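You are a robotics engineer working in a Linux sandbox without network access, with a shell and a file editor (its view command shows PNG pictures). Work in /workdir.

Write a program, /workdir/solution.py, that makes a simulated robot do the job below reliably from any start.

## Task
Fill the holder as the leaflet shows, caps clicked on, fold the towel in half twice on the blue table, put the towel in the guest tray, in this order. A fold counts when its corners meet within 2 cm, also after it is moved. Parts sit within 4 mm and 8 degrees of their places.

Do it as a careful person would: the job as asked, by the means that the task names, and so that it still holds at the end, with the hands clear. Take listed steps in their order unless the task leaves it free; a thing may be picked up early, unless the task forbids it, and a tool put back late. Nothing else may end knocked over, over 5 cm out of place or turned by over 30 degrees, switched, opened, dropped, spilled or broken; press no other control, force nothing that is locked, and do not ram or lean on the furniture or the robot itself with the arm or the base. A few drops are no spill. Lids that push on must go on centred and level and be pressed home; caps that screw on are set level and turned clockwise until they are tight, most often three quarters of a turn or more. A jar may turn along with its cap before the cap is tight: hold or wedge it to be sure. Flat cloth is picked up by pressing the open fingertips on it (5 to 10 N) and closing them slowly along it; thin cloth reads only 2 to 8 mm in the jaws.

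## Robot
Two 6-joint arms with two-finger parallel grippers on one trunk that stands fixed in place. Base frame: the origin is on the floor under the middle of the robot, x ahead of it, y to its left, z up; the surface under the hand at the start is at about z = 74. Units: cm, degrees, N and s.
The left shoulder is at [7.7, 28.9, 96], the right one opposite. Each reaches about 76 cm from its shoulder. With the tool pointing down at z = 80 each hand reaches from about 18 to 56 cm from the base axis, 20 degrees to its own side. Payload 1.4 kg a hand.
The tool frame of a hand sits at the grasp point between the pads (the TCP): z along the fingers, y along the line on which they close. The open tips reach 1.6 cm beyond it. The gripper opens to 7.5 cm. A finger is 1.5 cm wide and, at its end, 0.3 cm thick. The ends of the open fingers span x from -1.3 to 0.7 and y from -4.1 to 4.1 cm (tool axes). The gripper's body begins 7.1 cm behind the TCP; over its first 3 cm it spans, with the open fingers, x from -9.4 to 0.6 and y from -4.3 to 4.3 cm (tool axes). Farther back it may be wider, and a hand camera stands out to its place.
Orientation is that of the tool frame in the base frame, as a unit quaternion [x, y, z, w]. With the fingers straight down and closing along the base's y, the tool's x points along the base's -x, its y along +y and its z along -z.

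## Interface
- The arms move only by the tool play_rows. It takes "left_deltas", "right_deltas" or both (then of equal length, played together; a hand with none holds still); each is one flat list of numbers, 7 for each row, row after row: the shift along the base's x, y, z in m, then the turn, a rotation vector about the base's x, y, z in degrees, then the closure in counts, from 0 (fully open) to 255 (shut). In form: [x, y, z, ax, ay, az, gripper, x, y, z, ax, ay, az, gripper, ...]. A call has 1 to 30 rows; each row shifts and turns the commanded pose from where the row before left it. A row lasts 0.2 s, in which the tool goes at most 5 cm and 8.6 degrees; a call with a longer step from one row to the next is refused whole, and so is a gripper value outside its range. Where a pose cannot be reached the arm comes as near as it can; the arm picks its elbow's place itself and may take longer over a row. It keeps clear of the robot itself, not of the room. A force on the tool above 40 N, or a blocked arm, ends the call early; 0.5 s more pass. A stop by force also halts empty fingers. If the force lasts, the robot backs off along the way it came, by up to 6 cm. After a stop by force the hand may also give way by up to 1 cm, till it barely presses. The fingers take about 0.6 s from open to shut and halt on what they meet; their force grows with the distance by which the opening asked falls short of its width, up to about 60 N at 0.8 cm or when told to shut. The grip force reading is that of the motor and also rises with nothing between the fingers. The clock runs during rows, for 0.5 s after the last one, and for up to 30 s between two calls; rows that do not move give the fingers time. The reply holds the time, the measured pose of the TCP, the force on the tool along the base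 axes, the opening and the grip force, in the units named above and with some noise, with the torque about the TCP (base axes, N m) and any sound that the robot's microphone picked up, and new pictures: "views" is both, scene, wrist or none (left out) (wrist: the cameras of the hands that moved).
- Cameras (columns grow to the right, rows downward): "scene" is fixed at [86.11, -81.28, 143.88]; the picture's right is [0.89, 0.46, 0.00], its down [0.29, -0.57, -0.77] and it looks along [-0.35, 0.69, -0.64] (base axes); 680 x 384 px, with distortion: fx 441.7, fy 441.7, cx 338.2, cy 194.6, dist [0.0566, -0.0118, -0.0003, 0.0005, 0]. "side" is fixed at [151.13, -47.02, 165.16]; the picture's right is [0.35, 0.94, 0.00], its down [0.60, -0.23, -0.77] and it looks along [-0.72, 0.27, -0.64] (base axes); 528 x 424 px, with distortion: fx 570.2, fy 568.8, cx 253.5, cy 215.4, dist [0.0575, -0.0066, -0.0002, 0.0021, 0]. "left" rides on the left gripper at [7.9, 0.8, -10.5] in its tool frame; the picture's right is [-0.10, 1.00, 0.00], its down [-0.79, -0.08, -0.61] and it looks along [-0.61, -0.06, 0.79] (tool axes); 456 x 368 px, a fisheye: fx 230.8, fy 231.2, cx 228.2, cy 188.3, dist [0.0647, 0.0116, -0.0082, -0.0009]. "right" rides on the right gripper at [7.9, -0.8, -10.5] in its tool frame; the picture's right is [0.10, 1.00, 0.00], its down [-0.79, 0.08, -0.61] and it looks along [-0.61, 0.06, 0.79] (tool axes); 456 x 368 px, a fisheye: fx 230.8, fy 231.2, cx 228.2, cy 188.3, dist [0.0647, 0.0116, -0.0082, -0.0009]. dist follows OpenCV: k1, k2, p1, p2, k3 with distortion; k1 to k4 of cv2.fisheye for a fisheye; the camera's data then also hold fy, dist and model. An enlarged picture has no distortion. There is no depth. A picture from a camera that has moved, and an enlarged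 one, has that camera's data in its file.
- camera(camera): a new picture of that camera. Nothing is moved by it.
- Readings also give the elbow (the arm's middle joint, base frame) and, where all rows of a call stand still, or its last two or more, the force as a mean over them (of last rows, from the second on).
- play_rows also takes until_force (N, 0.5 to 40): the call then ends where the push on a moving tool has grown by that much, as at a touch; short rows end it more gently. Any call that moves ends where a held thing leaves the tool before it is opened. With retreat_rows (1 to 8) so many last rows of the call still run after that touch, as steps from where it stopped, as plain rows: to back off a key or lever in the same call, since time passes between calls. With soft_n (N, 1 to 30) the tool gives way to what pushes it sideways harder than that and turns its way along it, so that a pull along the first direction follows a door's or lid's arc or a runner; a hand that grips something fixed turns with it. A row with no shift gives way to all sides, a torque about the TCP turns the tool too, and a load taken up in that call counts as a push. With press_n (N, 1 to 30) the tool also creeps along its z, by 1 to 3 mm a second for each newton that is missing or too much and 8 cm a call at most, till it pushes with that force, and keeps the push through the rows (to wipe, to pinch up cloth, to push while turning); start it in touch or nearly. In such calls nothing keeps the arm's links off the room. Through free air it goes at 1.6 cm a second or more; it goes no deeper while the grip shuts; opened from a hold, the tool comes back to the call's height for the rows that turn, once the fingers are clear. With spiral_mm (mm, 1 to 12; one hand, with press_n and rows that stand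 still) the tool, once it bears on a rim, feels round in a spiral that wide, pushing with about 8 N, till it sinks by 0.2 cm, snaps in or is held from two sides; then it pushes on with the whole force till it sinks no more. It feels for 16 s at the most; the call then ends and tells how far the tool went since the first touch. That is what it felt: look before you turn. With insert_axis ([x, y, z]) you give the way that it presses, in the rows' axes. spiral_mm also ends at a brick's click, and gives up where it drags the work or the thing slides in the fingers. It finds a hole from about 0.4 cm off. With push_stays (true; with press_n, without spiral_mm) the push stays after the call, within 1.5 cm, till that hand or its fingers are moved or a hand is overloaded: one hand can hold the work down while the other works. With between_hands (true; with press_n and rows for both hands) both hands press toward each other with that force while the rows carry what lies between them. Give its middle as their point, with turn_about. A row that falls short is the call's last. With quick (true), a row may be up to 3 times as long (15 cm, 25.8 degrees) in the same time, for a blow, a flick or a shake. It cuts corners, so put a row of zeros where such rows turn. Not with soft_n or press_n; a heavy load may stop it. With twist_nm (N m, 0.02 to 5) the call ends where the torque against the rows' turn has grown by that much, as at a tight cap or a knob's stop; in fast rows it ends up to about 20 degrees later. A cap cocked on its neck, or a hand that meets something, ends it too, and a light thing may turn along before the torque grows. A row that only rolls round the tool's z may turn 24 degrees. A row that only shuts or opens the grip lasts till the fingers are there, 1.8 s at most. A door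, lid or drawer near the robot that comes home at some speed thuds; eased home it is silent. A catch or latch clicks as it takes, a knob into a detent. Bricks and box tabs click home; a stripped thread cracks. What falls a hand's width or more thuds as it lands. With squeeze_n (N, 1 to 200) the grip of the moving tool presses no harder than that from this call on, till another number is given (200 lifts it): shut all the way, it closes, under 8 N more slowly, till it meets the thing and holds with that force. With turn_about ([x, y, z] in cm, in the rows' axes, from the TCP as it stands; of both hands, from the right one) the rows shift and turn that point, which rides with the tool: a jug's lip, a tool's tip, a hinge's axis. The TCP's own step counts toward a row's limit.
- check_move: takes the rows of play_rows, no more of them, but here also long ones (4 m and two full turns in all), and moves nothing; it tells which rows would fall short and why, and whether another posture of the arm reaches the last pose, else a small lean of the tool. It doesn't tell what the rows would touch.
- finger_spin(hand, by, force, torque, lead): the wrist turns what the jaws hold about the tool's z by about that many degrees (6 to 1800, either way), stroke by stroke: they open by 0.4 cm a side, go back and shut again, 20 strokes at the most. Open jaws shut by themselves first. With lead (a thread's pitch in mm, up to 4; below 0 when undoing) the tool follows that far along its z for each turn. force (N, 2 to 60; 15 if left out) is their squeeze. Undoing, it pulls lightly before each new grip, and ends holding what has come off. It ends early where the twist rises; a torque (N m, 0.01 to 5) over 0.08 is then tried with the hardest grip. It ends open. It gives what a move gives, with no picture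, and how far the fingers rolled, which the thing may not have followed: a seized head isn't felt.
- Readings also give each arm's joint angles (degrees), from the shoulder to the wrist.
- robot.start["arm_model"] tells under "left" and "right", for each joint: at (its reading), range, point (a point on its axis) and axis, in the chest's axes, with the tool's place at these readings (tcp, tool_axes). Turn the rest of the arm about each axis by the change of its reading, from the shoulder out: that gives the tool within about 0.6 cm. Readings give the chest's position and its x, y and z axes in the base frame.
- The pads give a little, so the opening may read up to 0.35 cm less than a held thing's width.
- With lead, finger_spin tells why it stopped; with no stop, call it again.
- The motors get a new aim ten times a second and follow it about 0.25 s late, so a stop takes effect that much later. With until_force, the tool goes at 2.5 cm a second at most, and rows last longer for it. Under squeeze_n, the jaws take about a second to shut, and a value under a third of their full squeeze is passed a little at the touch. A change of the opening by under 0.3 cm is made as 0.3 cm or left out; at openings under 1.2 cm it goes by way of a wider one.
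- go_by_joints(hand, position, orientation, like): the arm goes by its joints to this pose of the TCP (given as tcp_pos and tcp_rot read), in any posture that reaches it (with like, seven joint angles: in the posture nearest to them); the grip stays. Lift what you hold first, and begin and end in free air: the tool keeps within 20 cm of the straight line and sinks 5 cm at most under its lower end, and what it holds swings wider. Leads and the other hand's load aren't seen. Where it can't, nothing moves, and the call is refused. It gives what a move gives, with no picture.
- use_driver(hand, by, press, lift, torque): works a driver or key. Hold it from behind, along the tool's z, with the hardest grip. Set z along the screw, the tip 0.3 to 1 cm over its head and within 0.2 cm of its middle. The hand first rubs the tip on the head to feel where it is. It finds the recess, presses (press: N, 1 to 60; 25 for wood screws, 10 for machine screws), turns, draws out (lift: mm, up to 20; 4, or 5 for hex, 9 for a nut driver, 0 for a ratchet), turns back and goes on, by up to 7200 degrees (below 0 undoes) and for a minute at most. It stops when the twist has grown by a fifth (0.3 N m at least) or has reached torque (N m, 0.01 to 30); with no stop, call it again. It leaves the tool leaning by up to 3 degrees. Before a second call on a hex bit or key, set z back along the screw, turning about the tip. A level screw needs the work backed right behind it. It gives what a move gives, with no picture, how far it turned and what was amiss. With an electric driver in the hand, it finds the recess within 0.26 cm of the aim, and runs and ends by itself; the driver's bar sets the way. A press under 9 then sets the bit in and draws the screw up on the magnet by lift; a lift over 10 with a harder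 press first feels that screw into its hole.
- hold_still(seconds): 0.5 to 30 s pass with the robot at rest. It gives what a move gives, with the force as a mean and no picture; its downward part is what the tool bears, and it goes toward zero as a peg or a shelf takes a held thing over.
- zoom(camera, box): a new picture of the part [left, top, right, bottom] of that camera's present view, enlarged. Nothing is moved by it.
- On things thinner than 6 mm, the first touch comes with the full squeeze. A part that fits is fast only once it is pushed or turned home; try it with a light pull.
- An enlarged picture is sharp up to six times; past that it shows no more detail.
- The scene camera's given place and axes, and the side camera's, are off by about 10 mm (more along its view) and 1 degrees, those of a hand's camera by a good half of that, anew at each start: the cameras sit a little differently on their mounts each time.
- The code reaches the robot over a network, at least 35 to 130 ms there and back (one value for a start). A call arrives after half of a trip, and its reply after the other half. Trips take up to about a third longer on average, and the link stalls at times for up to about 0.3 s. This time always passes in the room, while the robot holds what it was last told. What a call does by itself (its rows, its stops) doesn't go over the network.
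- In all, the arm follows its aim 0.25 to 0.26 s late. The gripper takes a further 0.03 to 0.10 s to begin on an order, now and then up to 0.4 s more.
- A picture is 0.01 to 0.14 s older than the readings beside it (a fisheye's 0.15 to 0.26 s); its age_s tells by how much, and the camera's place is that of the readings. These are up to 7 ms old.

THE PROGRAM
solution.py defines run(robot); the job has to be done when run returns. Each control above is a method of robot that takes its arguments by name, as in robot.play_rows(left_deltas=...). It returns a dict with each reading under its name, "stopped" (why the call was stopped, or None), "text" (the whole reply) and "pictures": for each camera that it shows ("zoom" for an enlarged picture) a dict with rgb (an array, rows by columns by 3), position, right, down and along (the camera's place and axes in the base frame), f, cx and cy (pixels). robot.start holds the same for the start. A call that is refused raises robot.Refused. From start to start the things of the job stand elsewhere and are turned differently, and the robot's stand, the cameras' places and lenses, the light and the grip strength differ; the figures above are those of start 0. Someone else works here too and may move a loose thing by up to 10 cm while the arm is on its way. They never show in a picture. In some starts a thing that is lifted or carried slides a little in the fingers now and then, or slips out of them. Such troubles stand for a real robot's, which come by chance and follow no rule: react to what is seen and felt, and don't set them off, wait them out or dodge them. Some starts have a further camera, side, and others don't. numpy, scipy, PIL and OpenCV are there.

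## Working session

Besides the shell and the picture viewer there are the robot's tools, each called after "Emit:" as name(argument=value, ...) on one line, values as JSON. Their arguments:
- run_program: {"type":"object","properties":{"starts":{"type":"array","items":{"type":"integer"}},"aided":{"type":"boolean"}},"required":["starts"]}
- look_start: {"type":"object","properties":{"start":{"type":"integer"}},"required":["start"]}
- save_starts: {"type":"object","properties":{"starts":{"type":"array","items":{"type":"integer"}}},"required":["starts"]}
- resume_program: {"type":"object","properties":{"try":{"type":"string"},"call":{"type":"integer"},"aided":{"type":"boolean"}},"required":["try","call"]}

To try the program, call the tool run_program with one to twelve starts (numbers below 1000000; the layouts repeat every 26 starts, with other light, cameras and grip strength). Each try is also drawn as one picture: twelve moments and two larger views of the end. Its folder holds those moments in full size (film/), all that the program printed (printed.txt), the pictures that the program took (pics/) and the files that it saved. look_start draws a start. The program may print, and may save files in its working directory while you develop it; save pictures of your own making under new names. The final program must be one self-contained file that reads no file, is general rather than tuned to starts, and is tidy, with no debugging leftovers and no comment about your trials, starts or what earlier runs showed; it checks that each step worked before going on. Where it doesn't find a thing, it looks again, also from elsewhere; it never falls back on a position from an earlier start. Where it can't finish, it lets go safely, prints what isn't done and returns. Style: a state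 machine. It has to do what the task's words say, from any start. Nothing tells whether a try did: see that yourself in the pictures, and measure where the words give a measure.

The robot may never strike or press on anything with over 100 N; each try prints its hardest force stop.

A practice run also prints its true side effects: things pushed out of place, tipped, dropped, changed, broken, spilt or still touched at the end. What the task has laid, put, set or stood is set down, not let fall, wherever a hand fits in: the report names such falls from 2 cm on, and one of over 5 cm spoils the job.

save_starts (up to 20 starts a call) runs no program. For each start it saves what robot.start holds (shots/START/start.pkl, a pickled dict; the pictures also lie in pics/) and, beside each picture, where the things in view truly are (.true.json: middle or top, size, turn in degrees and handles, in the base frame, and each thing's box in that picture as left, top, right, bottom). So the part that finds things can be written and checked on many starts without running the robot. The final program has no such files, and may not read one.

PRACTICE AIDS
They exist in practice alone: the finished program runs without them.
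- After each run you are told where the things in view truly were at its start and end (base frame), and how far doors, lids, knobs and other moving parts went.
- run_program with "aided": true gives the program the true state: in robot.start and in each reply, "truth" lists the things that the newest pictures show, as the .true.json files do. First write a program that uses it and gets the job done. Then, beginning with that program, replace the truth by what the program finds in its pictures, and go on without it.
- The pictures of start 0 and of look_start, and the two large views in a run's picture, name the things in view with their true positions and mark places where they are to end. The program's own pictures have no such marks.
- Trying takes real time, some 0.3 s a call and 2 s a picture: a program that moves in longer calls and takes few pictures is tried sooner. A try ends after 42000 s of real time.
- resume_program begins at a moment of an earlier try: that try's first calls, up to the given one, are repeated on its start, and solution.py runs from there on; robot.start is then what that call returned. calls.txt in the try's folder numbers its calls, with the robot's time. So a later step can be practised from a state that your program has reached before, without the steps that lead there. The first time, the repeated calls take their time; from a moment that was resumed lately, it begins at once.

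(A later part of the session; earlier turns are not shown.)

```bash
cd /workdir && cat src/c_calibration.py src/d_scene.py
```

```text
# ---------------------------------------------------------------------------------------------
# Calibration: the errors of arms and cameras and the places of things, fitted to all pictures
# ---------------------------------------------------------------------------------------------

FINGERTIPS = np.array([[0.35, -4.04, 1.65], [0.35, 4.04, 1.65]])


class Calibration:
    """A bundle adjustment over the unknowns of each arm, each fixed camera and each landmark."""

    JOINTS, SAG, BASE, MOUNT, DRIFT = slice(0, 6), slice(6, 8), slice(8, 14), slice(14, 20), slice(20, 26)
    ARM_SIGMA = ([1.5, 1.5, 1.5, 3.5, 3.5, 3.5] + [0.04, 0.3] + [1.2, 1.2, 1.2, 0.6, 0.6, 0.01]
                 + [0.5, 0.5, 1.2] + [0.6] * 3 + [0.05] * 3 + [0.15] * 3)
    ARM_MEAN = [0] * 6 + [0.06, 0.35] + [0, 0, 0, 0, -0.5, 0] + [0] * 12
    SAG_OF_JOINT = np.array([[0, 1, 1, 0, 0, 0], [0, 0, 0, 1, 1, 0]], float)

    def __init__(self):
        self.values, self.means, self.sigmas = np.zeros(0), np.zeros(0), np.zeros(0)
        self.covariance = np.zeros((0, 0))
        self.linkages = {hand: Linkage(hand) for hand in HANDS}
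        self.blocks = {hand: self.add_unknowns(self.ARM_MEAN, self.ARM_SIGMA) for hand in HANDS}
        self.shots = {}
        self.bearings = []
        self.lights = {hand: [] for hand in HANDS}
        self.mounts, self.tips = {}, {}

    def add_unknowns(self, means, sigmas):
        old = len(self.values)
        self.values, self.means = np.r_[self.values, means], np.r_[self.means, means]
        self.sigmas = np.r_[self.sigmas, sigmas]
        covariance = np.diag(self.sigmas ** 2)
        covariance[:old, :old] = self.covariance
        self.covariance = covariance
        return np.arange(old, len(self.values))

    def add_landmark(self, x, y, yaw=0.0, sigma=30.0, yaw_sigma=30.0):
        return self.add_unknowns([x, y, yaw], [sigma, sigma, yaw_sigma])

    def landmark(self, mark, z=TABLE_Z):
        return flat_pose(*self.values[mark], z)

    def add_shot(self, camera, view, angles=None):
        """Notes a picture; sightings that follow belong to it."""
        if camera not in self.blocks:
            self.blocks[camera] = self.add_unknowns([0] * 6, [1.0, 1.0, 1.5, 1.0, 1.0, 1.0])
        if camera in HANDS:
            linkage = self.linkages[camera]
            shot = (inverse(linkage.tool(angles)) @ view.given, angles, linkage.torques(angles))
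            self.values[self.blocks[camera][self.DRIFT]] = 0
        else:
            shot = (view.given,)
        self.shots.setdefault(camera, []).append(shot)
        view.camera, view.shot = camera, len(self.shots[camera]) - 1
        self.aim(view)

    def aim(self, view):
        view.pose = self.cameras(view.camera)[0][view.shot]

    def add_fingertips(self, view, tool):
        """The open fingertips show where the camera truly sits on the hand."""
        lights = self.lights[view.camera]
        if len(lights) < 12:
            lights.append(view.image.max(-1) / view.blue[2])
            guesses = view.project(carry(view.pose @ inverse(view.given) @ tool, FINGERTIPS))
            pixels = [fingertip(lights, guess) for guess in guesses]
            if len(lights) > 2 and all(pixel is not None for pixel in pixels):
                self.mounts[view.camera], self.tips[view.camera] = inverse(tool) @ view.given, view.bearing(pixels)

    def add_bearing(self, view, mark, offset, point, spread):
        """Notes that a point of a landmark was seen toward this point, as sharply as the spread says."""
        pixel = view.project(point)
        bearing = view.bearing(pixel)
        per_pixel = np.linalg.pinv((view.bearing(pixel + np.eye(2) * 0.5) - bearing).T * 2)
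        noise = np.linalg.inv(spread + 1e-3 * np.eye(2)) * 1.5 + np.eye(2) * (0.25 ** 2 + (0.03 * view.scale(point)) ** 2)
        weight = np.linalg.inv(np.linalg.cholesky(noise)) @ per_pixel @ (np.eye(3) - np.outer(bearing, bearing))
        self.bearings.append((view.camera, view.shot, mark, np.asarray(offset, float), weight))

    def base_error(self, hand):
        base = shift(self.linkages[hand].base)
        return base @ twist(self.values[self.blocks[hand][self.BASE]]) @ inverse(base)

    def joint_errors(self, hand, torques):
        values = self.values[self.blocks[hand]]
        return values[self.JOINTS] + values[self.SAG] @ self.SAG_OF_JOINT * torques

    def true_links(self, hand, angles):
        linkage = self.linkages[hand]
        return self.base_error(hand) @ linkage.links(angles + self.joint_errors(hand, linkage.torques(angles)))

    def angles_for(self, hand, pose):
        """The joint readings at which the tool truly has this pose, and the slack that they leave."""
        linkage = self.linkages[hand]
        true, bend = linkage.solve(inverse(self.base_error(hand)) @ pose)
        angles = true - self.joint_errors(hand, linkage.torques(true))
        return angles, np.minimum(np.minimum(linkage.slack(angles), linkage.slack(true) + 2), bend)

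    def cameras(self, camera):
        """Poses of all shots of a camera, and their motion (shift, spin) for each of its unknowns."""
        values = self.values[self.blocks[camera]]
        columns = [np.array(column) for column in zip(*self.shots[camera])]

        def hinges(axes, points):
            return np.radians(np.concatenate([np.cross(points, axes), axes + 0 * points], -1))

        def free(poses):
            axes = np.swapaxes(poses[..., :3, :3], -1, -2)
            return np.concatenate([np.concatenate([axes, 0 * axes], -1), hinges(axes, place(poses)[..., None, :])], -2)

        if camera not in HANDS:
            poses = columns[0] @ twist(values)
            return poses, free(poses)
        mounts, angles, torques = columns
        linkage = self.linkages[camera]
        links = self.base_error(camera) @ linkage.links(angles + self.joint_errors(camera, torques))
        poses = links[:, 6] @ mounts @ twist(values[self.MOUNT])
        poses[-1] = poses[-1] @ twist(values[self.DRIFT])
        joints = hinges(linkage.joint_axes(links), place(links)[:, :6])
        base = np.broadcast_to(free(shift(linkage.base + values[self.BASE][:3])), joints.shape)
        newest = (np.arange(len(poses)) == len(poses) - 1)[:, None, None]
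        sag = self.SAG_OF_JOINT @ (joints * torques[..., None])
        return poses, np.concatenate([joints, sag, base, free(poses), free(poses) * newest], 1)

    def sight_lines(self, camera, shots, marks, offsets):
        """Points as seen from the camera (base axes), their slopes for all unknowns, and its poses."""
        poses, motions = (array[shots] for array in self.cameras(camera))
        x, y, yaw = self.values[marks].T
        arms = (turn(2, yaw)[:, :3, :3] @ offsets[..., None])[..., 0]
        points = arms + np.c_[x, y, 0 * x]
        slopes, rows = np.zeros((len(points), 3, len(self.values))), np.arange(len(points))
        moved = motions[..., :3] + np.cross(motions[..., 3:], points[:, None])
        slopes[:, :, self.blocks[camera]] = -np.swapaxes(moved, 1, 2)
        slopes[rows, 0, marks[:, 0]] = slopes[rows, 1, marks[:, 1]] = 1
        slopes[rows, :, marks[:, 2]] = np.radians(np.cross(UP, arms))
        return points - place(poses), slopes, poses

    def doubt(self, view, mark, offset):
        """Covariance of a landmark's point across the line of sight of this picture."""
        lines, slopes, _ = self.sight_lines(view.camera, [view.shot], mark[None], np.array([offset], float))
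        across = np.eye(3) - np.outer(unit(lines[0]), unit(lines[0]))
        return across @ slopes[0] @ self.covariance @ slopes[0].T @ across

    def tip_misses(self, hand, mount):
        local = carry(inverse(self.mounts[hand] @ twist(mount)), FINGERTIPS)
        return (unit(local) - self.tips[hand]).ravel() / 0.002

    def solve(self, rounds=2):
        for remaining in range(rounds, 0, -1):
            normal, pull = np.diag(self.sigmas ** -2), (self.means - self.values) / self.sigmas ** 2
            for camera in self.shots:
                seen = [bearing[1:] for bearing in self.bearings if bearing[0] == camera]
                if not seen:
                    continue
                shots, marks, offsets, weights = (np.array(column) for column in zip(*seen))
                lines, slopes, poses = self.sight_lines(camera, shots, marks, offsets)
                weights = weights @ np.swapaxes(poses[:, :3, :3], 1, 2) / norm(lines)[:, None, None]
                misses = (weights @ lines[..., None])[..., 0]
                trust = (1 + (norm(misses) / (2.5 * 3 ** max(remaining - 2, 0))) ** 2) ** -0.5
                slopes = (weights @ slopes * trust[:, None, None]).reshape(-1, len(self.values))
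                normal += slopes.T @ slopes
                pull -= slopes.T @ (misses * trust[:, None]).ravel()
            for hand in self.mounts:
                block = self.blocks[hand][self.MOUNT]
                misses = self.tip_misses(hand, self.values[block])
                slopes = np.array([self.tip_misses(hand, self.values[block] + nudge) - misses
                                   for nudge in np.eye(6) * 1e-3]).T / 1e-3
                normal[np.ix_(block, block)] += slopes.T @ slopes
                pull[block] -= slopes.T @ misses
            self.covariance = np.linalg.inv(normal)
            self.values = self.values + self.covariance @ pull


# ---------------------------------------------------------------------------------------------
# The scene: what stands where
# ---------------------------------------------------------------------------------------------

HOLDER_HALF = np.array([14.3, 3.0])
HOLDER_TOP = TABLE_Z + 2.4
SEAT_Z = TABLE_Z + 0.8
HOLES = np.outer(np.arange(-2, 3) * 5.6, [1, 0, 0])
PALE = {WHITE: 1.0, OTHER: 1.0}
PLATE = np.r_[grid([-13.8, -8.4, -2.8, 2.8, 8.4, 13.8], [-2.4, -1.2, 0, 1.2, 2.4])]
HOLDER_PLAN = [((HOLES[k] + CIRCLE[::3] * 1.9)[:, :2], {**dict.fromkeys(RING_COLOURS[k], 0.05), k: 0.12})
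               for k in BOTTLES]
HOLDER_PLAN += [(PLATE, {WHITE: 0.25, OTHER: 0.25, TABLE: -0.15}),
                (np.r_[grid(np.arange(-12, 13, 3), [-5.5, 5.5]), grid([-16.5, 16.5], [-2, 0, 2])],
                 {TABLE: 0.15, YELLOW: 0.1, WHITE: -0.1})]

TRAY_HALF = np.array([10.0, 13.5])
TRAY_TOP = TABLE_Z + 2.8
TRAY_RIM = np.r_[grid([-1, 1], np.linspace(-0.8, 0.8, 7)), grid(np.linspace(-0.8, 0.8, 7), [-1, 1])]
WOOD = {BROWN: 0.5, ORANGE: 0.4, OTHER: 0.15, TABLE: -0.2}
TRAY_PLAN = [(np.r_[TRAY_RIM * (TRAY_HALF - 0.6), TRAY_RIM * (TRAY_HALF - 5)], WOOD),
             (TRAY_RIM * (TRAY_HALF + 0.6), {colour: -worth for colour, worth in WOOD.items()})]
# The leaflet leans back from its foot, which lies along its own x.
LEAFLET_PLAN = [(grid(np.linspace(-19, 19, 14), [1, 2]), {WHITE: 0.3, OTHER: 0.2, TABLE: -0.3}),
                (grid([-19.8, 19.8], [0.6, 1.2]), {WHITE: 0.2, OTHER: 0.15, TABLE: -0.2}),
                (grid(np.linspace(-19, 19, 14), [-0.8]), {TABLE: 0.3}),
                (grid([-22.2, 22.2], [0.6, 1.2]), {TABLE: 0.2})]
# The table lies on the +y side of its near edge.
EDGE_PLAN = [(grid(np.linspace(-30, 30, 21), [0.7, 2]), {TABLE: 0.5}),
             (grid(np.linspace(-30, 30, 21), [-0.7, -2]), {TABLE: -0.5, WHITE: 0.5, OTHER: 0.5})]


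def box_gap(pose, low, high, points):
    """Signed distance of points from a box given in the axes of a pose."""
    local = carry(inverse(pose), points)
    beyond = np.maximum(np.subtract(low, local), np.subtract(local, high))
    return norm(np.maximum(beyond, 0)) + np.minimum(beyond.max(-1), 0)


def post_gap(centre, radius, top, points):
    aside, above = norm(points[..., :2] - centre[:2]) - radius, points[..., 2] - top
    return np.hypot(np.maximum(aside, 0), np.maximum(above, 0)) + np.minimum(np.maximum(aside, above), 0)


def leaflet_gap(pose, points, half_width=21.0):
    before_face = carry(inverse(pose), points) @ [0, -0.9, 0.43]
    return np.maximum(box_gap(pose, (-half_width, 0, -5), (half_width, 19.5, 26.5), points), before_face)


def body_gap(points):
    """Distance of points from the robot's beam, its mast and the feet of its arms."""
    gap = box_gap(np.eye(4), (-9, -43.3, 78), (16.3, 43.3, 86.2), points)
    for centre, radius, top in (((0, 0), 4.5, 200), ((6, 30), 4.5, 100), ((6, -30), 4.5, 100)):
        gap = np.minimum(gap, post_gap(np.array(centre), radius, top, points))
    return gap


class Thing:
    """A bottle or a cap that stands on the table or, once seated, in the holder."""

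    def __init__(self, kind, mark, support):
        self.kind, self.mark, self.support = kind, mark, support
        self.seated = self.capped = self.checked = False
        self.failures = 0

    @property
    def z(self):
        return SEAT_Z if self.seated else TABLE_Z

    @property
    def offset(self):
        return UP * self.z + (6.2 * UP if self.seated else middle_of(self.kind))

    @property
    def shape(self):
        if not self.seated:
            return shape_of(self.kind)
        body = (SHAKER if self.kind == PURPLE else BODY, (self.kind,), 4.7)
        top = (tuple((r, z + 6.2) for r, z in LID) if self.capped else NECK, (WHITE,), -1)
        return [body] if self.kind == PURPLE else [body, top]


class Scene:
    """Keeps track of the holder, the bottles and the caps in every picture that is taken."""

    def __init__(self):
        self.calibration = Calibration()
        self.things = []
        self.holder_mark = None
        self.holder_support = 0.0
        self.blues = {}
        self.table = self.leaflet = self.tray = None
        self.heap = np.zeros((0, 3))
        self.cells = grid(np.arange(0, 85, 2.5), np.arange(-55, 85, 2.5), [TABLE_Z])
        self.searched = np.zeros(len(self.cells), bool)
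        self.last_known = {}

    @property
    def holder(self):
        return self.calibration.landmark(self.holder_mark)

    def hole(self, kind):
        return at_height(carry(self.holder, HOLES[kind]), SEAT_Z)

    def foot(self, thing):
        return at_height(self.calibration.values[thing.mark], thing.z)

    def loose(self, kind):
        """The things of a kind that stand on the table and have been seen well, best first."""
        things = [thing for thing in self.things if thing.kind == kind and not thing.seated and thing.support > 1.2]
        return sorted(things, key=lambda thing: -thing.support)[:4 if kind == CAP else 1]

    def seated(self, kind):
        return next((thing for thing in self.things if thing.kind == kind and thing.seated), None)

    def add(self, kind, foot, support, sigma=30.0):
        self.things.append(Thing(kind, self.calibration.add_landmark(*foot[:2], 0, sigma), support))
        return self.things[-1]

    def renew(self, thing, foot, sigma):
        thing.mark = self.calibration.add_landmark(*foot[:2], 0, sigma)

    def renew_holder(self, plan=None, sigma=0.25):
        """From now on the holder, with all that is in it, may stand a little (or quite) elsewhere."""
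        old = self.holder
        plan = self.calibration.values[self.holder_mark] if plan is None else plan
        self.holder_mark = self.calibration.add_landmark(*plan, sigma, 4 * sigma)
        for thing in self.things:
            if thing.seated:
                self.renew(thing, carry(self.holder @ inverse(old), self.foot(thing)), sigma)

    def fixture_gap(self, points):
        """Distance from the holder, the tray and the leaflet; an unseen leaflet is taken to be wide and near."""
        if self.holder_mark is None:
            return np.full(np.shape(points)[:-1], 99.0)
        gap = box_gap(self.holder, np.r_[-HOLDER_HALF, -5], np.r_[HOLDER_HALF, 2.4], points)
        if self.tray is not None:
            gap = np.minimum(gap, box_gap(self.tray, np.r_[-TRAY_HALF, -5], np.r_[TRAY_HALF, 2.8], points))
        if self.leaflet is not None:
            gap = np.minimum(gap, leaflet_gap(self.leaflet, points))
        return gap

    def gap(self, points, skip=()):
        """Distance of points from everything on the table but the towel."""
        gap = self.fixture_gap(points)
        if self.leaflet is None and self.holder_mark is not None:
            gap = np.minimum(gap, leaflet_gap(self.holder @ shift([0, 4, 0]), points, 36.0))
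        for thing in self.things:
            if thing not in skip and thing.support > 0.45:
                radius, height = (1.25, 1.7) if thing.kind == CAP else (1.6, 8.0 if thing.capped else 7.2)
                gap = np.minimum(gap, post_gap(self.foot(thing), radius, thing.z + height, points))
        return gap

    def heap_gap(self, points):
        """Distance of points from the crumpled towel."""
        if not len(self.heap):
            return np.full(np.shape(points)[:-1], 99.0)
        return cKDTree(self.heap).query(points, distance_upper_bound=8)[0].clip(0, 8) - 0.8

    def inset(self, points):
        """How far points lie in from the table's near edge."""
        return carry(inverse(self.table), points)[..., 1]

    def find_fixtures(self, views):
        """Finds the table's near edge, the leaflet, the tray and the crumpled towel in these pictures."""
        for view in views:
            self.calibration.aim(view)
        holder, yaw = self.holder, self.calibration.values[self.holder_mark][2]
        plan, score = match_plan(views, TABLE_Z, EDGE_PLAN, carry(holder, [0, -32, 0]), 10, yaw + np.arange(-30, 31, 1.5))
        if score > 0.6:
            self.table = flat_pose(*plan)
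        plan, score = match_plan(views, TABLE_Z, LEAFLET_PLAN, carry(holder, [0, 12, 0]), 20, yaw + np.arange(-20, 21, 2))
        if score > 0.55:
            self.leaflet = flat_pose(*plan)
        self.find_tray(views, carry(holder, [25, -10, 0]), 30)
        cells = carry(holder, grid(np.arange(-40, 40, 1.5), np.arange(-36, 12, 1.5), np.arange(0.5, 9, 1.5)))
        labels = np.array([view.label_at(cells) for view in views])
        seen, yellow = (labels < DARK).sum(0), (labels == YELLOW).sum(0)
        self.heap = cells[(yellow >= np.maximum(2, 0.6 * seen)) & ((labels == TABLE).sum(0) <= 0.08 * seen)]

    def find_tray(self, views, around, reach):
        plan, _ = match_plan(views, TRAY_TOP, TRAY_PLAN, around, reach, np.arange(-90, 90, 5), 0.8)
        plan, score = match_plan(views, TRAY_TOP, TRAY_PLAN, plan, 2, plan[2] + np.arange(-5, 6), 0.3)
        if score > 0.3:
            self.tray = flat_pose(*plan)
        return score > 0.3

    def view(self, camera, picture, angles=None):
        view = View(picture, self.blues.get(camera))
        self.blues.setdefault(camera, view.blue)
        self.calibration.add_shot(camera, view, angles)
        return view

    def observe(self, view, covers=()):
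        """Takes in a picture. The covers are outlines of what the hands hold."""
        sightings = []
        for kind in BOTTLES + (CAP,):
            for foot, quality, spread in detect(view, kind):
                pixel = view.project(foot + middle_of(kind))
                if not any(inside(hull, pixel[None], 2)[0] for hull in covers):
                    sightings.append((kind, pixel, quality, spread))
        self.lock_on(view, sightings)
        seen = self.track(view, covers)
        if self.holder_mark is None or self.holder_gone(view):
            self.search_holder(view)
        self.forget_missing(view, seen)
        self.add_new(view, sightings)
        if view.camera in HANDS:
            near = norm(self.cells - view.eye) < 42
            self.searched |= near & (view.label_at(self.cells) == TABLE) & (view.label_at(self.cells + UP) == TABLE)
        return seen

    def lose(self, thing, point):
        """A thing is no longer where it was; the table round that place has to be searched anew."""
        if thing in self.things:
            self.things.remove(thing)
        self.last_known[thing.kind] = at_height(point, TABLE_Z)
        self.searched &= norm(self.cells - self.last_known[thing.kind]) > 22

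    def place_to_search(self, kind):
        """A doubtful sighting of a missing thing, else the nearest part of the table not yet seen bare."""
        for thing in self.things:
            if thing.kind == kind and not thing.seated and thing.support <= 1.2 and not thing.checked:
                thing.checked = True
                return self.foot(thing) + middle_of(kind)
        usual = carry(self.holder, [-18, -16, 0])
        cells = self.cells + UP
        free = ~self.searched & (self.inset(cells) > 1) & (self.gap(cells) > 1) & (self.heap_gap(cells) > 0.5)
        free &= (carry(inverse(self.holder), cells)[:, 1] < 25) & (body_gap(cells + 7 * UP) > -4)
        if not free.any():
            return None
        crowd = np.array([len(near) for near in cKDTree(cells[free]).query_ball_point(cells[free], 6)])
        best = cells[free][np.argmin(norm(cells[free] - self.last_known.get(kind, usual)) - 0.5 * crowd)]
        self.searched |= norm(cells - best) < 4
        return best

    def sigma(self, view, mark, offset):
        return np.sqrt(np.trace(self.calibration.doubt(view, mark, offset)))

    def candidates(self, view, kind, pixel):
        """The known things that a sighting could be."""
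        ray, matches = view.ray(pixel), []
        for thing in self.things:
            if thing.kind == kind:
                line = at_height(self.foot(thing), thing.z + middle_of(kind)[2]) - view.eye
                miss = line - ray * norm(line)
                doubt = self.calibration.doubt(view, thing.mark, thing.offset) + 0.3 ** 2 * np.eye(3)
                if miss @ np.linalg.solve(doubt, miss) < 14:
                    matches.append(thing)
        return matches

    def lock_on(self, view, sightings):
        """While the camera's pose is in doubt, bottles, holder and caps settle it roughly in turn."""
        calibration, count = self.calibration, len(self.calibration.bearings)
        for kinds in (BOTTLES, (), (CAP,)):
            before = len(calibration.bearings)
            for kind, pixel, quality, _ in sightings:
                matches = self.candidates(view, kind, pixel) if kind in kinds else []
                if len(matches) == 1 and self.sigma(view, matches[0].mark, matches[0].offset) > 0.25:
                    point = view.on_plane(pixel, matches[0].offset[2])
                    calibration.add_bearing(view, matches[0].mark, matches[0].offset, point, 3 * quality * np.eye(2))
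            if not kinds and self.holder_mark is not None:
                self.lock_on_holder(view)
            if len(calibration.bearings) > before:
                calibration.solve(4)
                calibration.aim(view)
        del calibration.bearings[count:]

    def lock_on_holder(self, view):
        sigma = self.sigma(view, self.holder_mark, UP * HOLDER_TOP)
        if sigma > 0.25:
            x, y, yaw = self.calibration.values[self.holder_mark]
            plan, score = match_plan([view], HOLDER_TOP, HOLDER_PLAN, (x, y), min(2 + 4 * sigma, 12),
                                     yaw + np.arange(-8, 9, 2), 0.35)
            if score > 0.55:
                for hole in HOLES[::4]:
                    self.calibration.add_bearing(view, self.holder_mark, hole + UP * HOLDER_TOP,
                                                 carry(flat_pose(*plan, HOLDER_TOP), hole), np.eye(2))

    def fit_things(self, view, covers):
        hulls = {thing: hulls_of(view, thing.shape, shift(self.foot(thing)))
                 for thing in self.things if thing.support > 1.2}
        fits = []
        for thing in self.things:
            foot = self.foot(thing)
            if view.label_at(at_height(foot, thing.offset[2])) == UNSEEN or norm(foot - view.eye) < 5:
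                continue
            nearer = [hull for other in hulls if norm(self.foot(other) - view.eye) < norm(foot - view.eye)
                      for hull in hulls[other]]
            pose, quality, spread = spot(view, thing.shape, shift(foot), 0.6, nearer + list(covers))
            if quality > 0.6 and np.linalg.eigvalsh(spread)[0] > 2.5:
                fits.append((thing, thing.offset, place(pose) + thing.offset - UP * thing.z, spread))
        if self.holder_mark is not None:
            covers = list(covers) + [hull for parts in hulls.values() for hull in parts]
            for kind in BOTTLES:
                centre = at_height(self.hole(kind), HOLDER_TOP)
                if view.scale(centre) * unit(view.eye - centre)[2] > 2.2:
                    pose, quality, spread = spot(view, [(RING, RING_COLOURS[kind], -1)], shift(centre), 0.6, covers)
                    if quality > 0.65 and np.linalg.eigvalsh(spread)[0] > 3:
                        fits.append((None, HOLES[kind] + UP * HOLDER_TOP, place(pose), spread))
        return fits

    def track(self, view, covers):
        """Fits each known outline where it is expected. What has shifted gets a new landmark."""
        calibration, count = self.calibration, len(self.calibration.bearings)
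        fits = [(thing, offset, view.project(point), spread)
                for thing, offset, point, spread in self.fit_things(view, covers)]
        for second_go in (False, True):
            del calibration.bearings[count:]
            for thing, offset, pixel, spread in fits:
                mark = thing.mark if thing else self.holder_mark
                point = view.eye + view.ray(pixel) * norm(carry(calibration.landmark(mark, 0), offset) - view.eye)
                calibration.add_bearing(view, mark, offset, point, spread)
            calibration.solve()
            calibration.aim(view)
            if second_go or not self.renew_shifted(view, fits):
                break
        seen = [fit[0] for fit in fits if fit[0]]
        for thing in seen:
            thing.support += 0.8
        self.holder_support += len(fits) - len(seen)
        return seen

    def renew_shifted(self, view, fits):
        rings_off, renewed = [], False
        for thing, offset, pixel, spread in fits:
            point = carry(self.calibration.landmark(thing.mark if thing else self.holder_mark, 0), offset)
            off = norm(view.project(point) - pixel) > 1.5 + 0.22 * view.scale(point)
            if thing is None:
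                rings_off.append(off)
            elif off and np.linalg.eigvalsh(spread)[0] > 8:
                self.renew(thing, point, 1.0)
                renewed = True
        if sum(rings_off) > max(1, len(rings_off) / 2):
            self.renew_holder(sigma=1.0)
            renewed = True
        return renewed

    def forget_missing(self, view, seen):
        for thing in list(self.things):
            if thing not in seen and not thing.seated:
                core = self.foot(thing) + (solid(shape_of(thing.kind)[0][0]) - middle_of(thing.kind)) * 0.6
                labels = view.label_at(core + middle_of(thing.kind))
                bare = np.mean(labels == TABLE) > 0.6 and self.sigma(view, thing.mark, thing.offset) < 1.0
                if bare and thing.support > 1.2:
                    self.lose(thing, self.foot(thing))
                elif bare or (thing.support < 1.2 and self.fixture_gap(self.foot(thing) + UP) < 0):
                    self.things.remove(thing)

    def add_new(self, view, sightings):
        for kind, pixel, quality, spread in sightings:
            point = view.on_plane(pixel, TABLE_Z + middle_of(kind)[2])
            hulls = [hull for thing in self.things if kind in (CAP, thing.kind)
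                     for hull in hulls_of(view, thing.shape, shift(self.foot(thing)))]
            if self.holder_mark is not None:
                corners = grid(*np.outer(HOLDER_HALF, [-1, 1]), [0, 2.4])
                hulls.append(view.hull(carry(self.holder, corners)))
            if self.candidates(view, kind, pixel) or any(inside(hull, pixel[None])[0] for hull in hulls):
                continue
            if self.leaflet is not None and leaflet_gap(self.leaflet, np.linspace(point, view.eye, 40)).min() < 0:
                continue
            thing = self.add(kind, point, quality)
            self.calibration.add_bearing(view, thing.mark, thing.offset, point, spread * quality)
        self.calibration.solve(1)

    def holder_gone(self, view):
        labels = view.label(view.project(carry(self.holder, np.c_[PLATE * (1, 0.6), np.full(len(PLATE), 2.4)])))
        return np.sum(labels == TABLE) > 6 and self.sigma(view, self.holder_mark, UP * HOLDER_TOP) < 0.7

    def search_holder(self, view):
        if self.holder_mark is None or self.holder_support < 4:
            plan, _ = match_plan([view], HOLDER_TOP, HOLDER_PLAN, (52, 5), 36, np.arange(-180, 180, 4), 0.5)
        else:
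            x, y, yaw = self.calibration.values[self.holder_mark]
            plan, _ = match_plan([view], HOLDER_TOP, HOLDER_PLAN, (x, y), 14, yaw + np.arange(-48, 49, 4), 0.5)
        plan, score = match_plan([view], HOLDER_TOP, HOLDER_PLAN, plan, 1.5, plan[2] + np.arange(-3, 3.5, 1), 0.2)
        if score < 0.6:
            return
        if self.holder_mark is None:
            self.holder_mark = self.calibration.add_landmark(*plan)
        else:
            self.renew_holder(plan, 1.0)
        for hole in HOLES[::4]:
            self.calibration.add_bearing(view, self.holder_mark, hole + UP * HOLDER_TOP,
                                         carry(flat_pose(*plan, HOLDER_TOP), hole), 0.5 * np.eye(2))
        self.calibration.solve()
```

```bash
cd /workdir && cat src/e_arm.py src/f_holder.py
```

```text
# ---------------------------------------------------------------------------------------------
# Arms: shapes, routes and moves in true (calibrated) poses
# ---------------------------------------------------------------------------------------------

FULL_OPENING = 7.5
CEILING = TABLE_Z + 8.8
ROW_UNITS = np.array([100, 100, 100, 1, 1, 1])


def hand_balls(opening, side):
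    """Balls (x, y, z, radius in tool axes) that fill the fingers, the gripper's body and the camera."""
    balls = [(8.6, 0.75 * side, -12, 1.6)] + [(x, 0, -12.2, 0.8) for x in (0, 2, 4, 6)]
    balls += [(-4.4, 0, z, 3.0) for z in (-11, -14, -17)]
    balls += [(x, y, -7.9, 1.4) for x in (-8.4, -5.8, -3.2, -0.7) for y in (-2.8, 0, 2.8)]
    for z, back in ((1.3, -0.5), (0.4, -1.4), (-0.7, -2.3), (-2, -3.2), (-3.6, -4.6), (-5.4, -8.6)):
        radius = max(0.3, 0.17 + 0.13 * (1.6 - z))
        for x in np.linspace(0.65 - radius, back + radius, int((0.65 - back) / 1.6) + 2):
            balls += [(x, sign * (opening / 2 + radius), z, radius) for sign in (-1, 1)]
    return np.array(balls, float)


def eased(count):
    """Shares of a way for so many rows, gentle at both ends."""
    share = np.arange(count + 1) / count
    return share + 0.6 * share * (1 - share) * (2 * share - 1)


class Link:
    """The connection to the robot, with its newest readings."""

    def __init__(self, robot):
        self.robot = robot
        self.readings = dict(robot.start)

    def call(self, control, **arguments):
        try:
            reply = getattr(self.robot, control)(**arguments)
        except self.robot.Refused as refusal:
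            raise Trouble(f'{control} was refused: {refusal}') from refusal
        self.readings.update(reply)
        return reply

    def play(self, rows, **options):
        """Plays rows for one arm or both; gives the reply of the last call."""
        count = max(len(part) for part in rows.values())
        for start in range(0, count, 30):
            deltas = {f'{arm.hand}_deltas': [float(value) for value in np.ravel(part[start:start + 30])]
                      for arm, part in rows.items()}
            reply = self.call('play_rows', **deltas, **options)
            for arm, part in rows.items():
                arm.follow(np.array(part[start:start + 30], float), reply['stopped'] or '', 'press_n' in options)
            if reply['stopped']:
                break
        return reply


class Arm:
    def __init__(self, hand, link, scene):
        self.hand, self.link, self.scene = hand, link, scene
        self.calibration = scene.calibration
        self.linkage = self.calibration.linkages[hand]
        self.closure = 0.0
        self.drift = np.eye(4)
        self.command, self.lag = self.read_pose, np.zeros(6)
        self.load = self.grasp = self.other = None

    def reading(self, name):
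        return self.link.readings[f'{self.hand}_{name}']

    @property
    def angles(self):
        return self.linkage.angles(self.reading('joint angles'))

    @property
    def gap(self):
        return self.reading('finger_gap')

    @property
    def read_pose(self):
        pose = shift(self.reading('tcp_pos'))
        pose[:3, :3] = Rotation.from_quat(self.reading('tcp_rot')).as_matrix()
        return pose

    @property
    def pose(self):
        """Where the tool truly is."""
        error = self.calibration.true_links(self.hand, self.angles)[6] @ inverse(self.linkage.tool(self.angles))
        return self.drift @ error @ self.read_pose

    def follow(self, rows, stopped, pressed):
        """Keeps track of the commanded pose and closure through rows that have been played."""
        way = [self.command]
        for row in rows:
            way += [stepped(way[-1], row[:6] * ROW_UNITS * share) for share in (0.25, 0.5, 0.75, 1)]
        self.command, self.closure = way[-1], rows[-1, 6]
        if "row's line" in stopped:
            self.command = min(way, key=lambda pose: norm(place(pose) - place(self.read_pose)))
        elif stopped or pressed:
            self.command = self.read_pose

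    def heading_to(self, point):
        return azimuth(point - self.linkage.base)

    def reach(self, poses):
        """Joint readings for true poses, and the slack that they leave."""
        return self.calibration.angles_for(self.hand, inverse(self.drift) @ poses)

    def balls(self, angles, opening, loaded=True):
        """Centres and radii of balls that fill the forearm, the hand and its load."""
        links = self.drift @ self.calibration.true_links(self.hand, angles)
        parts = [(2, np.array([[x, 0, 5, 3.8] for x in (0, 8, 16, 24)], float)),
                 (3, np.array([[0, 0, 0, 4], [5, 0, -7.4, 3.2]])), (6, hand_balls(opening, self.linkage.side))]
        if loaded and self.load is not None:
            heights = (0.85,) if self.load.kind == CAP else (1.2, 3.5, 5.8)
            parts.append((6, np.c_[carry(self.grasp, np.outer(heights, UP)), np.full(len(heights), 1.7)]))
        centres = np.concatenate([carry(links[..., link, :, :], balls[:, :3]) for link, balls in parts], -2)
        return centres, np.concatenate([balls[:, 3] for _, balls in parts])

    def room(self, angles):
        """Clearance in transit: above all loose things, and away from the leaflet and the robot."""
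        centres, radii = self.balls(angles, self.gap)
        theirs, their_radii = self.other.balls(self.other.angles, self.other.gap)
        theirs, their_radii = theirs[their_radii > 1.3], their_radii[their_radii > 1.3]
        gap = np.minimum(centres[..., 2] - CEILING, body_gap(centres))
        gap = np.minimum(gap, self.scene.gap(centres, self.scene.things) - 1)
        gap = np.minimum(gap, (norm(centres[..., None, :] - theirs) - their_radii).min(-1) - 2)
        return (gap - radii).min(-1)

    def route(self, goal):
        """Joint waypoints from here to the goal angles that keep clear of everything."""
        start, shares = self.angles, np.linspace(0, 1, 13)[:, None]
        needed = min(0.8, *(self.room(np.array([start, goal])) - 0.4))
        if self.room(start + (goal - start) * shares).min() >= needed:
            return [start, goal]
        middle = self.calibration.true_links(self.hand, (start + goal) / 2)[6]
        heading, vias = self.heading_to(place(middle)), []
        for out, up, tilt in grid([0, -8, 8, -16, 16], [0, 4, 8, 14, 20], [0, 15, 35]):
            via, slack = self.reach(stepped(middle, np.r_[level(heading) * out + UP * up, level(heading - 90) * tilt]))
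            if slack > 1:
                vias.append(via)
        for via in sorted(vias, key=lambda via: norm(via - start) + norm(via - goal)):
            if self.room(np.r_[start + (via - start) * shares, via + (goal - via) * shares]).min() >= needed:
                return [start, via, goal]
        raise Trouble(f'the {self.hand} arm has no free route')

    def rows(self, read_poses, opening=None):
        """Rows that lead through these poses (as read); the fingers go to the opening on the way."""
        steps = difference(read_poses[:-1], read_poses[1:]) / ROW_UNITS
        closure = self.closure if opening is None else 255 * (1 - opening / FULL_OPENING)
        return np.c_[steps, np.full(len(steps), closure)]

    @staticmethod
    def row_count(read_poses, speed):
        """How many rows a finely sampled way needs at this speed (cm a row)."""
        steps = difference(read_poses[:-1], read_poses[1:])
        longest = np.maximum(norm(steps[:, :3]) / min(speed, 4.6), norm(steps[:, 3:]) / 8).max()
        return int(np.ceil(1.32 * longest * len(steps) + 1e-6))

    def play(self, rows, **options):
        """Plays rows; a stop that was not asked for is trouble."""
        reply = self.link.play({self: rows}, **options)
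        stopped = reply['stopped'] or ''
        if stopped and ('left the tool' in stopped or 'until_force' not in options):
            raise Trouble(f'the {self.hand} arm stopped: {stopped}')
        return reply

    def travel(self, goal, opening=None):
        """Goes through free air to a pose above the loose things."""
        self.drift = np.eye(4)
        angles, slack = self.reach(goal)
        if slack < -1:
            raise Trouble(f'the {self.hand} arm cannot reach that pose')
        waypoints = np.array(self.route(angles))
        self.lag = np.zeros(6)
        way = np.r_[0, np.cumsum(norm(np.diff(waypoints, axis=0)) + 1e-6)]

        ahead = difference(self.linkage.tool(waypoints[0]), self.command)

        def poses(shares):
            angles = np.stack([np.interp(shares * way[-1], way, joint) for joint in waypoints.T], -1)
            return np.array([stepped(pose, ahead * (1 - share)) for pose, share in zip(self.linkage.tool(angles), shares)])

        self.play(self.rows(poses(eased(self.row_count(poses(np.linspace(0, 1, 41)), 4.6))), opening))

    def read_goal(self, goal):
        angles, slack = self.reach(goal)
        if np.min(slack) < -4:
            raise Trouble(f'the {self.hand} arm cannot reach that pose')
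        return self.linkage.tool(angles)

    def line_rows(self, goal, speed=2.5, opening=None):
        ends = np.array([self.command, stepped(self.read_goal(goal), -self.lag)])
        return self.rows(between(*ends, eased(self.row_count(ends, speed))), opening)

    def line(self, goal, speed=2.5, opening=None, **options):
        return self.play(self.line_rows(goal, speed, opening), **options)

    def approach(self, goal, speed=2.0, **options):
        """A straight move after which the joints' lag is noted, for the next move the same way."""
        reply = self.line(goal, speed, **options)
        if not reply['stopped']:
            self.lag = self.lag + 0.7 * difference(goal, self.pose)
        return reply

    def miss(self, goal):
        return place(self.pose) - place(goal)

    def push(self, start, point, forces):
        """From the command `start`, at which it just touches, the tool bears down on a point with these forces."""
        angles = self.linkage.solve(start)[0]
        strain = self.linkage.strain(angles, carry(start @ inverse(self.pose), point), -UP)
        count = self.row_count(self.linkage.tool(angles + np.outer(np.linspace(*forces, 5), strain)), 1.2)
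        poses = self.linkage.tool(angles + np.outer(np.linspace(*forces, count + 1), strain))
        return self.play(self.rows(np.concatenate([[self.command], poses[1:]])))

    def grip(self, opening, rows=1, **options):
        closures = np.linspace(self.closure, 255 * (1 - opening / FULL_OPENING), rows + 1)[1:]
        return self.play(np.c_[np.zeros((rows, 6)), closures], **options)

    def lifted(self, pose, opening, loaded=True):
        """The pose straight above this one at which hand and load are over the loose things."""
        balls = hand_balls(opening, self.linkage.side)
        lowest = (carry(pose, balls[:, :3])[..., 2] - balls[:, 3]).min(-1)
        if loaded and self.load is not None:
            lowest = np.minimum(lowest, place(pose @ self.grasp)[..., 2] - 0.5)
        return raised(pose, np.maximum(CEILING + 1.0 - lowest, 0))

    def rise(self):
        """Straight up out of the work, as far as needed and as far as the arm can."""
        pose = self.pose
        way = between(pose, self.lifted(pose, self.gap), np.linspace(0, 1, 11))
        way = way[:max(1, np.argmin(np.r_[self.reach(way)[1] > -2, False]))]
        if norm(place(way[-1]) - place(pose)) > 0.5:
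            self.line(way[-1])

    def park(self):
        side = self.linkage.side
        home = tool_pose([20, 50 * side, 100], 55 * side, 15)
        if norm(place(self.pose) - place(home)) > 4:
            self.rise()
            self.travel(home)

    def look(self):
        """Takes a picture with the hand's camera and lets the scene take it in."""
        picture = self.link.call('camera', camera=self.hand)['pictures'][self.hand]
        return self.take_in(picture)

    def take_in(self, picture):
        calibration = self.calibration
        view = self.scene.view(self.hand, picture, self.angles)
        self.drift = np.eye(4)
        if self.gap > FULL_OPENING - 0.05:
            calibration.add_fingertips(view, self.read_pose)
        covers = [] if self.load is None else hulls_of(view, shape_of(self.load.kind), self.pose @ self.grasp)
        view.seen = self.scene.observe(view, covers)
        calibration.aim(view)
        drift = twist(calibration.values[calibration.blocks[self.hand][calibration.DRIFT]])
        self.drift = view.pose @ drift @ inverse(view.pose)
        return view


# ---------------------------------------------------------------------------------------------
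# Looking round, and carrying bottles and caps
# ---------------------------------------------------------------------------------------------

TILTS = (-32, -22, -12, 0, 10, 20, 30, 38, 45, 50, 55, 60, 65)
SWIVELS = np.arange(-105, 106, 15)
CAMERA_ON_TOOL = np.array([7.9, 0, -10.5])
FREE_SIGHT = np.array([-0.26, 0, 0.965])
CAP_SEAT = 6.2


def viewpoints(arm, target, distances=(22, 28, 35)):
    """Free poses, with their joint angles, from which the hand's camera sees the target past the fingers."""
    swivel, tilt, roll, distance = grid([-70, -35, 0, 35, 70], [-30, -15, 0, 20, 40], [-45, 0, 45], distances).T
    poses = tool_pose(target, arm.heading_to(target) + swivel, tilt, roll)
    poses = poses @ shift(-CAMERA_ON_TOOL - np.outer(distance, FREE_SIGHT))
    angles, slack = arm.reach(poses)
    poses, angles = poses[slack > 4], angles[slack > 4]
    sight = np.linspace(place(poses @ shift(CAMERA_ON_TOOL)), target, 12, axis=1)
    free = (arm.room(angles) > 1.5) & (body_gap(sight).min(-1) > 0.5)
    return poses[free], angles[free]


def look_at(arm, target, distances=(22, 28, 35), novelty=1.0):
    """Looks at a point from a posture that is near at hand yet unlike the earlier ones."""
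    poses, angles = viewpoints(arm, target, distances)
    earlier = np.array([shot[1] for shot in arm.calibration.shots[arm.hand]])
    news = norm((angles[:, None] - earlier) * (1.5, 1.5, 1.5, 1, 1, 0.6)).min(1)
    for index in np.argsort(0.3 * norm(angles - arm.angles) - novelty * np.minimum(news, 70))[:3]:
        try:
            arm.route(angles[index])
        except Trouble:
            continue
        arm.travel(poses[index], FULL_OPENING if arm.load is None else None)
        return arm.look()
    return None


def grasp_poses(kind, foot, heading, tilt):
    """Tool poses that hold a standing thing: a bottle by its upper body, a cap with the very tips."""
    sine, cosine = np.sin(np.radians(tilt)), np.cos(np.radians(tilt))
    if kind == CAP:
        height, back = 0.4 + 0.65 * abs(sine) + 1.6 * cosine, 0.9 * sine
    else:
        height, back = np.where(tilt > 47, 4.9, 4.3), 0 * sine
    return tool_pose(foot + np.multiply.outer(height, UP) - level(heading) * back[..., None], heading, tilt)


def width_of(kind):
    return 2.5 if kind == CAP else 3.2


def grasp_options(arm, kind, foot, opening, skip):
    """For each tilt, the cheapest heading at which the hand can come down on a thing standing here."""
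    tilt, swivel = grid(TILTS, SWIVELS).T
    heading = arm.heading_to(foot) + swivel
    poses = grasp_poses(kind, foot, heading, tilt)
    rise = CEILING + 1.5 - foot[2] if foot[2] < CEILING - 3 else 4.5
    angles, slack = arm.reach(raised(poses, np.array([0, 0.25, 0.5, 0.75, 1])[:, None] * rise))
    usable = np.flatnonzero(slack.min(0) > 1.5)
    centres, radii = arm.balls(angles[:, usable], opening, loaded=False)
    things = np.minimum(arm.scene.gap(centres, skip) - radii, centres[..., 2] - TABLE_Z - radii + 9 * (radii < 1.5))
    things, body = things.min((0, 2), initial=9), (body_gap(centres) - radii).min((0, 2), initial=9)
    towel = (arm.scene.heap_gap(centres[0]) - radii).min(-1, initial=9)
    costs = (1.5 / np.clip(things, 0.1, 2.5) + 0.5 / np.clip(body, 0.1, 2) + 0.8 * np.clip(1 - towel, 0, 4)
             + 6 / np.minimum(slack.min(0)[usable], 12) + abs(tilt[usable] - 5) / 25 + abs(swivel[usable]) / 90)
    options = {}
    for index in np.argsort(-costs):
        if things[index] > 0.3 and body[index] > 0.2:
            options[tilt[usable[index]]] = (costs[index], heading[usable[index]])
    return options


class Carry:
    """One way to take a thing from where it stands to a place: hand, tilt and both headings."""

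    def __init__(self, cost, arm, thing, tilt, pick_heading, target, put_heading, final):
        self.cost, self.arm, self.thing, self.tilt = cost, arm, thing, tilt
        self.pick_heading, self.target, self.put_heading, self.final = pick_heading, target, put_heading, final


def pick_options(arms, thing):
    foot = arms[0].scene.foot(thing)
    return {(arm, tilt): option for arm in arms
            for tilt, option in grasp_options(arm, thing.kind, foot, width_of(thing.kind) + 2.4, [thing]).items()}


def put_options(arms, kind, target, skip):
    return {(arm, tilt): option for arm in arms
            for tilt, option in grasp_options(arm, kind, target, width_of(kind) + 1.0, skip).items()}


def cheapest_carry(thing, picks, target, puts, final):
    carries = [Carry(picks[key][0] + puts[key][0], key[0], thing, key[1], picks[key][1], target, puts[key][1], final)
               for key in picks if key in puts]
    return min(carries, key=lambda way: way.cost, default=None)


def relay(arms, thing, picks, puts):
    """A carry to a free place on the table from which another grasp reaches the goal."""
    scene = arms[0].scene
    spots = grid(np.arange(24, 66, 3), np.arange(-30, 50, 3), [TABLE_Z])
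    room = np.minimum(scene.gap(spots + UP, [thing]), scene.heap_gap(spots + UP))
    spots = spots[(room > 3.5) & (scene.inset(spots) > 5)]
    reaches = [np.array([abs(norm(spots[:, :2] - arm.linkage.base[:2]) - 42 - 0.3 * tilt) for arm, tilt in options]).min(0)
               for options in (picks, puts)]
    room = np.minimum(scene.gap(spots + UP, [thing]), scene.heap_gap(spots + UP))
    best, tried = None, []
    for spot_ in spots[np.argsort(np.maximum(reaches[0], 6) + np.maximum(reaches[1], 6) - 2 * np.minimum(room, 7))]:
        if all(norm(spot_ - other) > 4 for other in tried):
            tried.append(spot_)
            there = {(arm, tilt): option for arm in arms for tilt, option in
                     grasp_options(arm, thing.kind, spot_, width_of(thing.kind) + 2.4, [thing]).items()}
            first, second = cheapest_carry(thing, picks, spot_, there, False), cheapest_carry(thing, there, None, puts, True)
            if first and second and (best is None or first.cost + second.cost < best.cost):
                first.cost += second.cost
                best = first
        if len(tried) >= (8 if best else 30):
            break
    return best


def pick_up(way):
    """Comes down on a standing thing, looking on the way, grips it and lifts it."""
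    arm, thing, scene = way.arm, way.thing, way.arm.scene
    opening, planned = width_of(thing.kind) + 2.4, scene.foot(thing)

    def grasp():
        if thing not in scene.things or norm(scene.foot(thing) - planned) > 1.5:
            raise Trouble(f'the {NAMES[thing.kind]} has been moved')
        return grasp_poses(thing.kind, scene.foot(thing), way.pick_heading, way.tilt)

    arm.other.park()
    arm.travel(arm.lifted(grasp(), opening), opening)
    arm.look()
    arm.approach(raised(grasp(), 2.0))
    arm.look()
    arm.approach(grasp(), 1.0)
    arm.look()
    if norm(arm.miss(grasp())) > 0.25:
        arm.approach(grasp())
    arm.grip(0, squeeze_n=30)
    if abs(arm.gap - width_of(thing.kind) + 0.15) > 0.5:
        arm.grip(opening)
        raise Trouble(f'the fingers closed to {arm.gap} cm on the {NAMES[thing.kind]}')
    arm.load, arm.grasp = thing, inverse(arm.pose) @ shift(scene.foot(thing))
    arm.grasp[1, 3] = 0
    scene.things.remove(thing)
    arm.rise()
    check_load(arm, arm.look())


def check_load(arm, view):
    """Measures how the held thing sits between the fingers; it may have slid."""
    kind, tool = arm.load.kind, arm.pose
    if arm.gap < width_of(kind) - 0.9:
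        raise Trouble(f'the {NAMES[kind]} has left the fingers')
    x, y, z = tool[:3, :3].T
    none = np.zeros(3)
    freedom = np.array([np.r_[0.15 * x, none], np.r_[0.1 * y, none], np.r_[0.15 * z, none], np.r_[none, 2 * y]])
    held = tool @ arm.grasp
    pose, quality, _ = fit_outline(view, shape_of(kind), held, freedom * [[6], [1], [6], [5]], 1.2)
    if norm(place(pose) - place(held)) < 0.25 or quality < 0.2:
        pose, quality, _ = fit_outline(view, shape_of(kind), held, freedom, 0.5)
    if quality > 0.2:
        arm.grasp = inverse(tool) @ pose
    return quality


def holding_at(arm, foot, heading):
    """The tool pose that has the load upright with its foot at this point."""
    upright = shift(foot) @ inverse(arm.grasp)
    return shift(foot) @ turn(2, heading - azimuth(upright[:3, 1]) + 90) @ inverse(arm.grasp)


def let_go(arm, extra=1.0):
    arm.grip(width_of(arm.load.kind) + extra)
    arm.load = None


def load_foot(arm):
    return place(arm.pose @ arm.grasp)


def bring(way, target):
    """Carries the load over a target, which may change with each look. Gives the pose at an offset from it."""
    arm = way.arm
    planned = target()

    def over(offset):
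        if norm(target() - planned) > 2:
            raise Trouble('the holder has been moved')
        return holding_at(arm, target() + offset, way.put_heading)

    arm.travel(arm.lifted(over(3.5 * UP), arm.gap))
    check_load(arm, arm.look())
    return over


def set_down(way):
    arm = way.arm
    over = bring(way, lambda: way.target)
    arm.approach(over(1.2 * UP))
    arm.line(over(-0.3 * UP), 0.5, until_force=6)
    arm.scene.add(arm.load.kind, load_foot(arm), 1.3, 1.0)
    let_go(arm, 2.0)
    arm.rise()
    arm.look()


def fit_in(way, target, depth):
    """Lowers the load into (or over) an opening of this depth; where it meets the rim, it tries beside."""
    arm, scene = way.arm, way.arm.scene
    over = bring(way, target)
    for ahead, aside in ((0, 0), (0, 0), (0.25, 0), (-0.25, 0), (0, 0.25), (0, -0.25), (0.5, 0), (-0.5, 0)):
        beside = level(way.put_heading) * ahead + level(way.put_heading + 90) * aside
        arm.line(over((depth + 2.6) * UP))
        arm.approach(over(beside + (depth + 1.5) * UP), 1.0)
        check_load(arm, arm.look())
        arm.approach(over(beside + (depth + 0.45) * UP), 0.7)
        if norm(arm.miss(over(beside))[:2]) > 0.17:
            arm.approach(over(beside + (depth + 0.2) * UP), 0.7)
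        for _ in range(3):
            before = load_foot(arm)[2]
            arm.line(over(beside - 0.2 * UP), 0.5, until_force=5)
            if load_foot(arm)[2] < target()[2] + 0.45:
                scene.renew_holder()
                return over(beside)
            if load_foot(arm)[2] > min(before - 0.1, target()[2] + depth - 0.35):
                break
        scene.renew_holder()
    raise Trouble(f'the {NAMES[arm.load.kind]} does not go into its place')


def seat_bottle(way):
    arm, scene, kind = way.arm, way.arm.scene, way.thing.kind
    fit_in(way, lambda: scene.hole(kind), HOLDER_TOP - SEAT_Z)
    scene.add(kind, scene.hole(kind), 2.0, 0.15).seated = True
    let_go(arm)
    arm.rise()
    arm.look()


def press_cap(way, bottle):
    """Sets the cap over the neck and bears down on it, harder and harder, till it snaps."""
    arm, scene = way.arm, way.arm.scene
    fit_in(way, lambda: scene.foot(bottle) + CAP_SEAT * UP, 1.0)
    resting, foot, force = arm.read_pose, load_foot(arm), 0
    while force < 34 and not bottle.capped and norm(load_foot(arm) - foot) < 0.9:
        harder = force + (10 if force == 0 else 5)
        bottle.capped = 'snap' in str(arm.push(resting, foot, (force, harder)).get('heard'))
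        force = harder
    arm.push(resting, foot, (force, 0))
    scene.renew_holder()
    if not bottle.capped:
        raise Trouble(f'the cap does not snap onto the {NAMES[bottle.kind]}')
    let_go(arm)
    arm.rise()
    arm.look()
```

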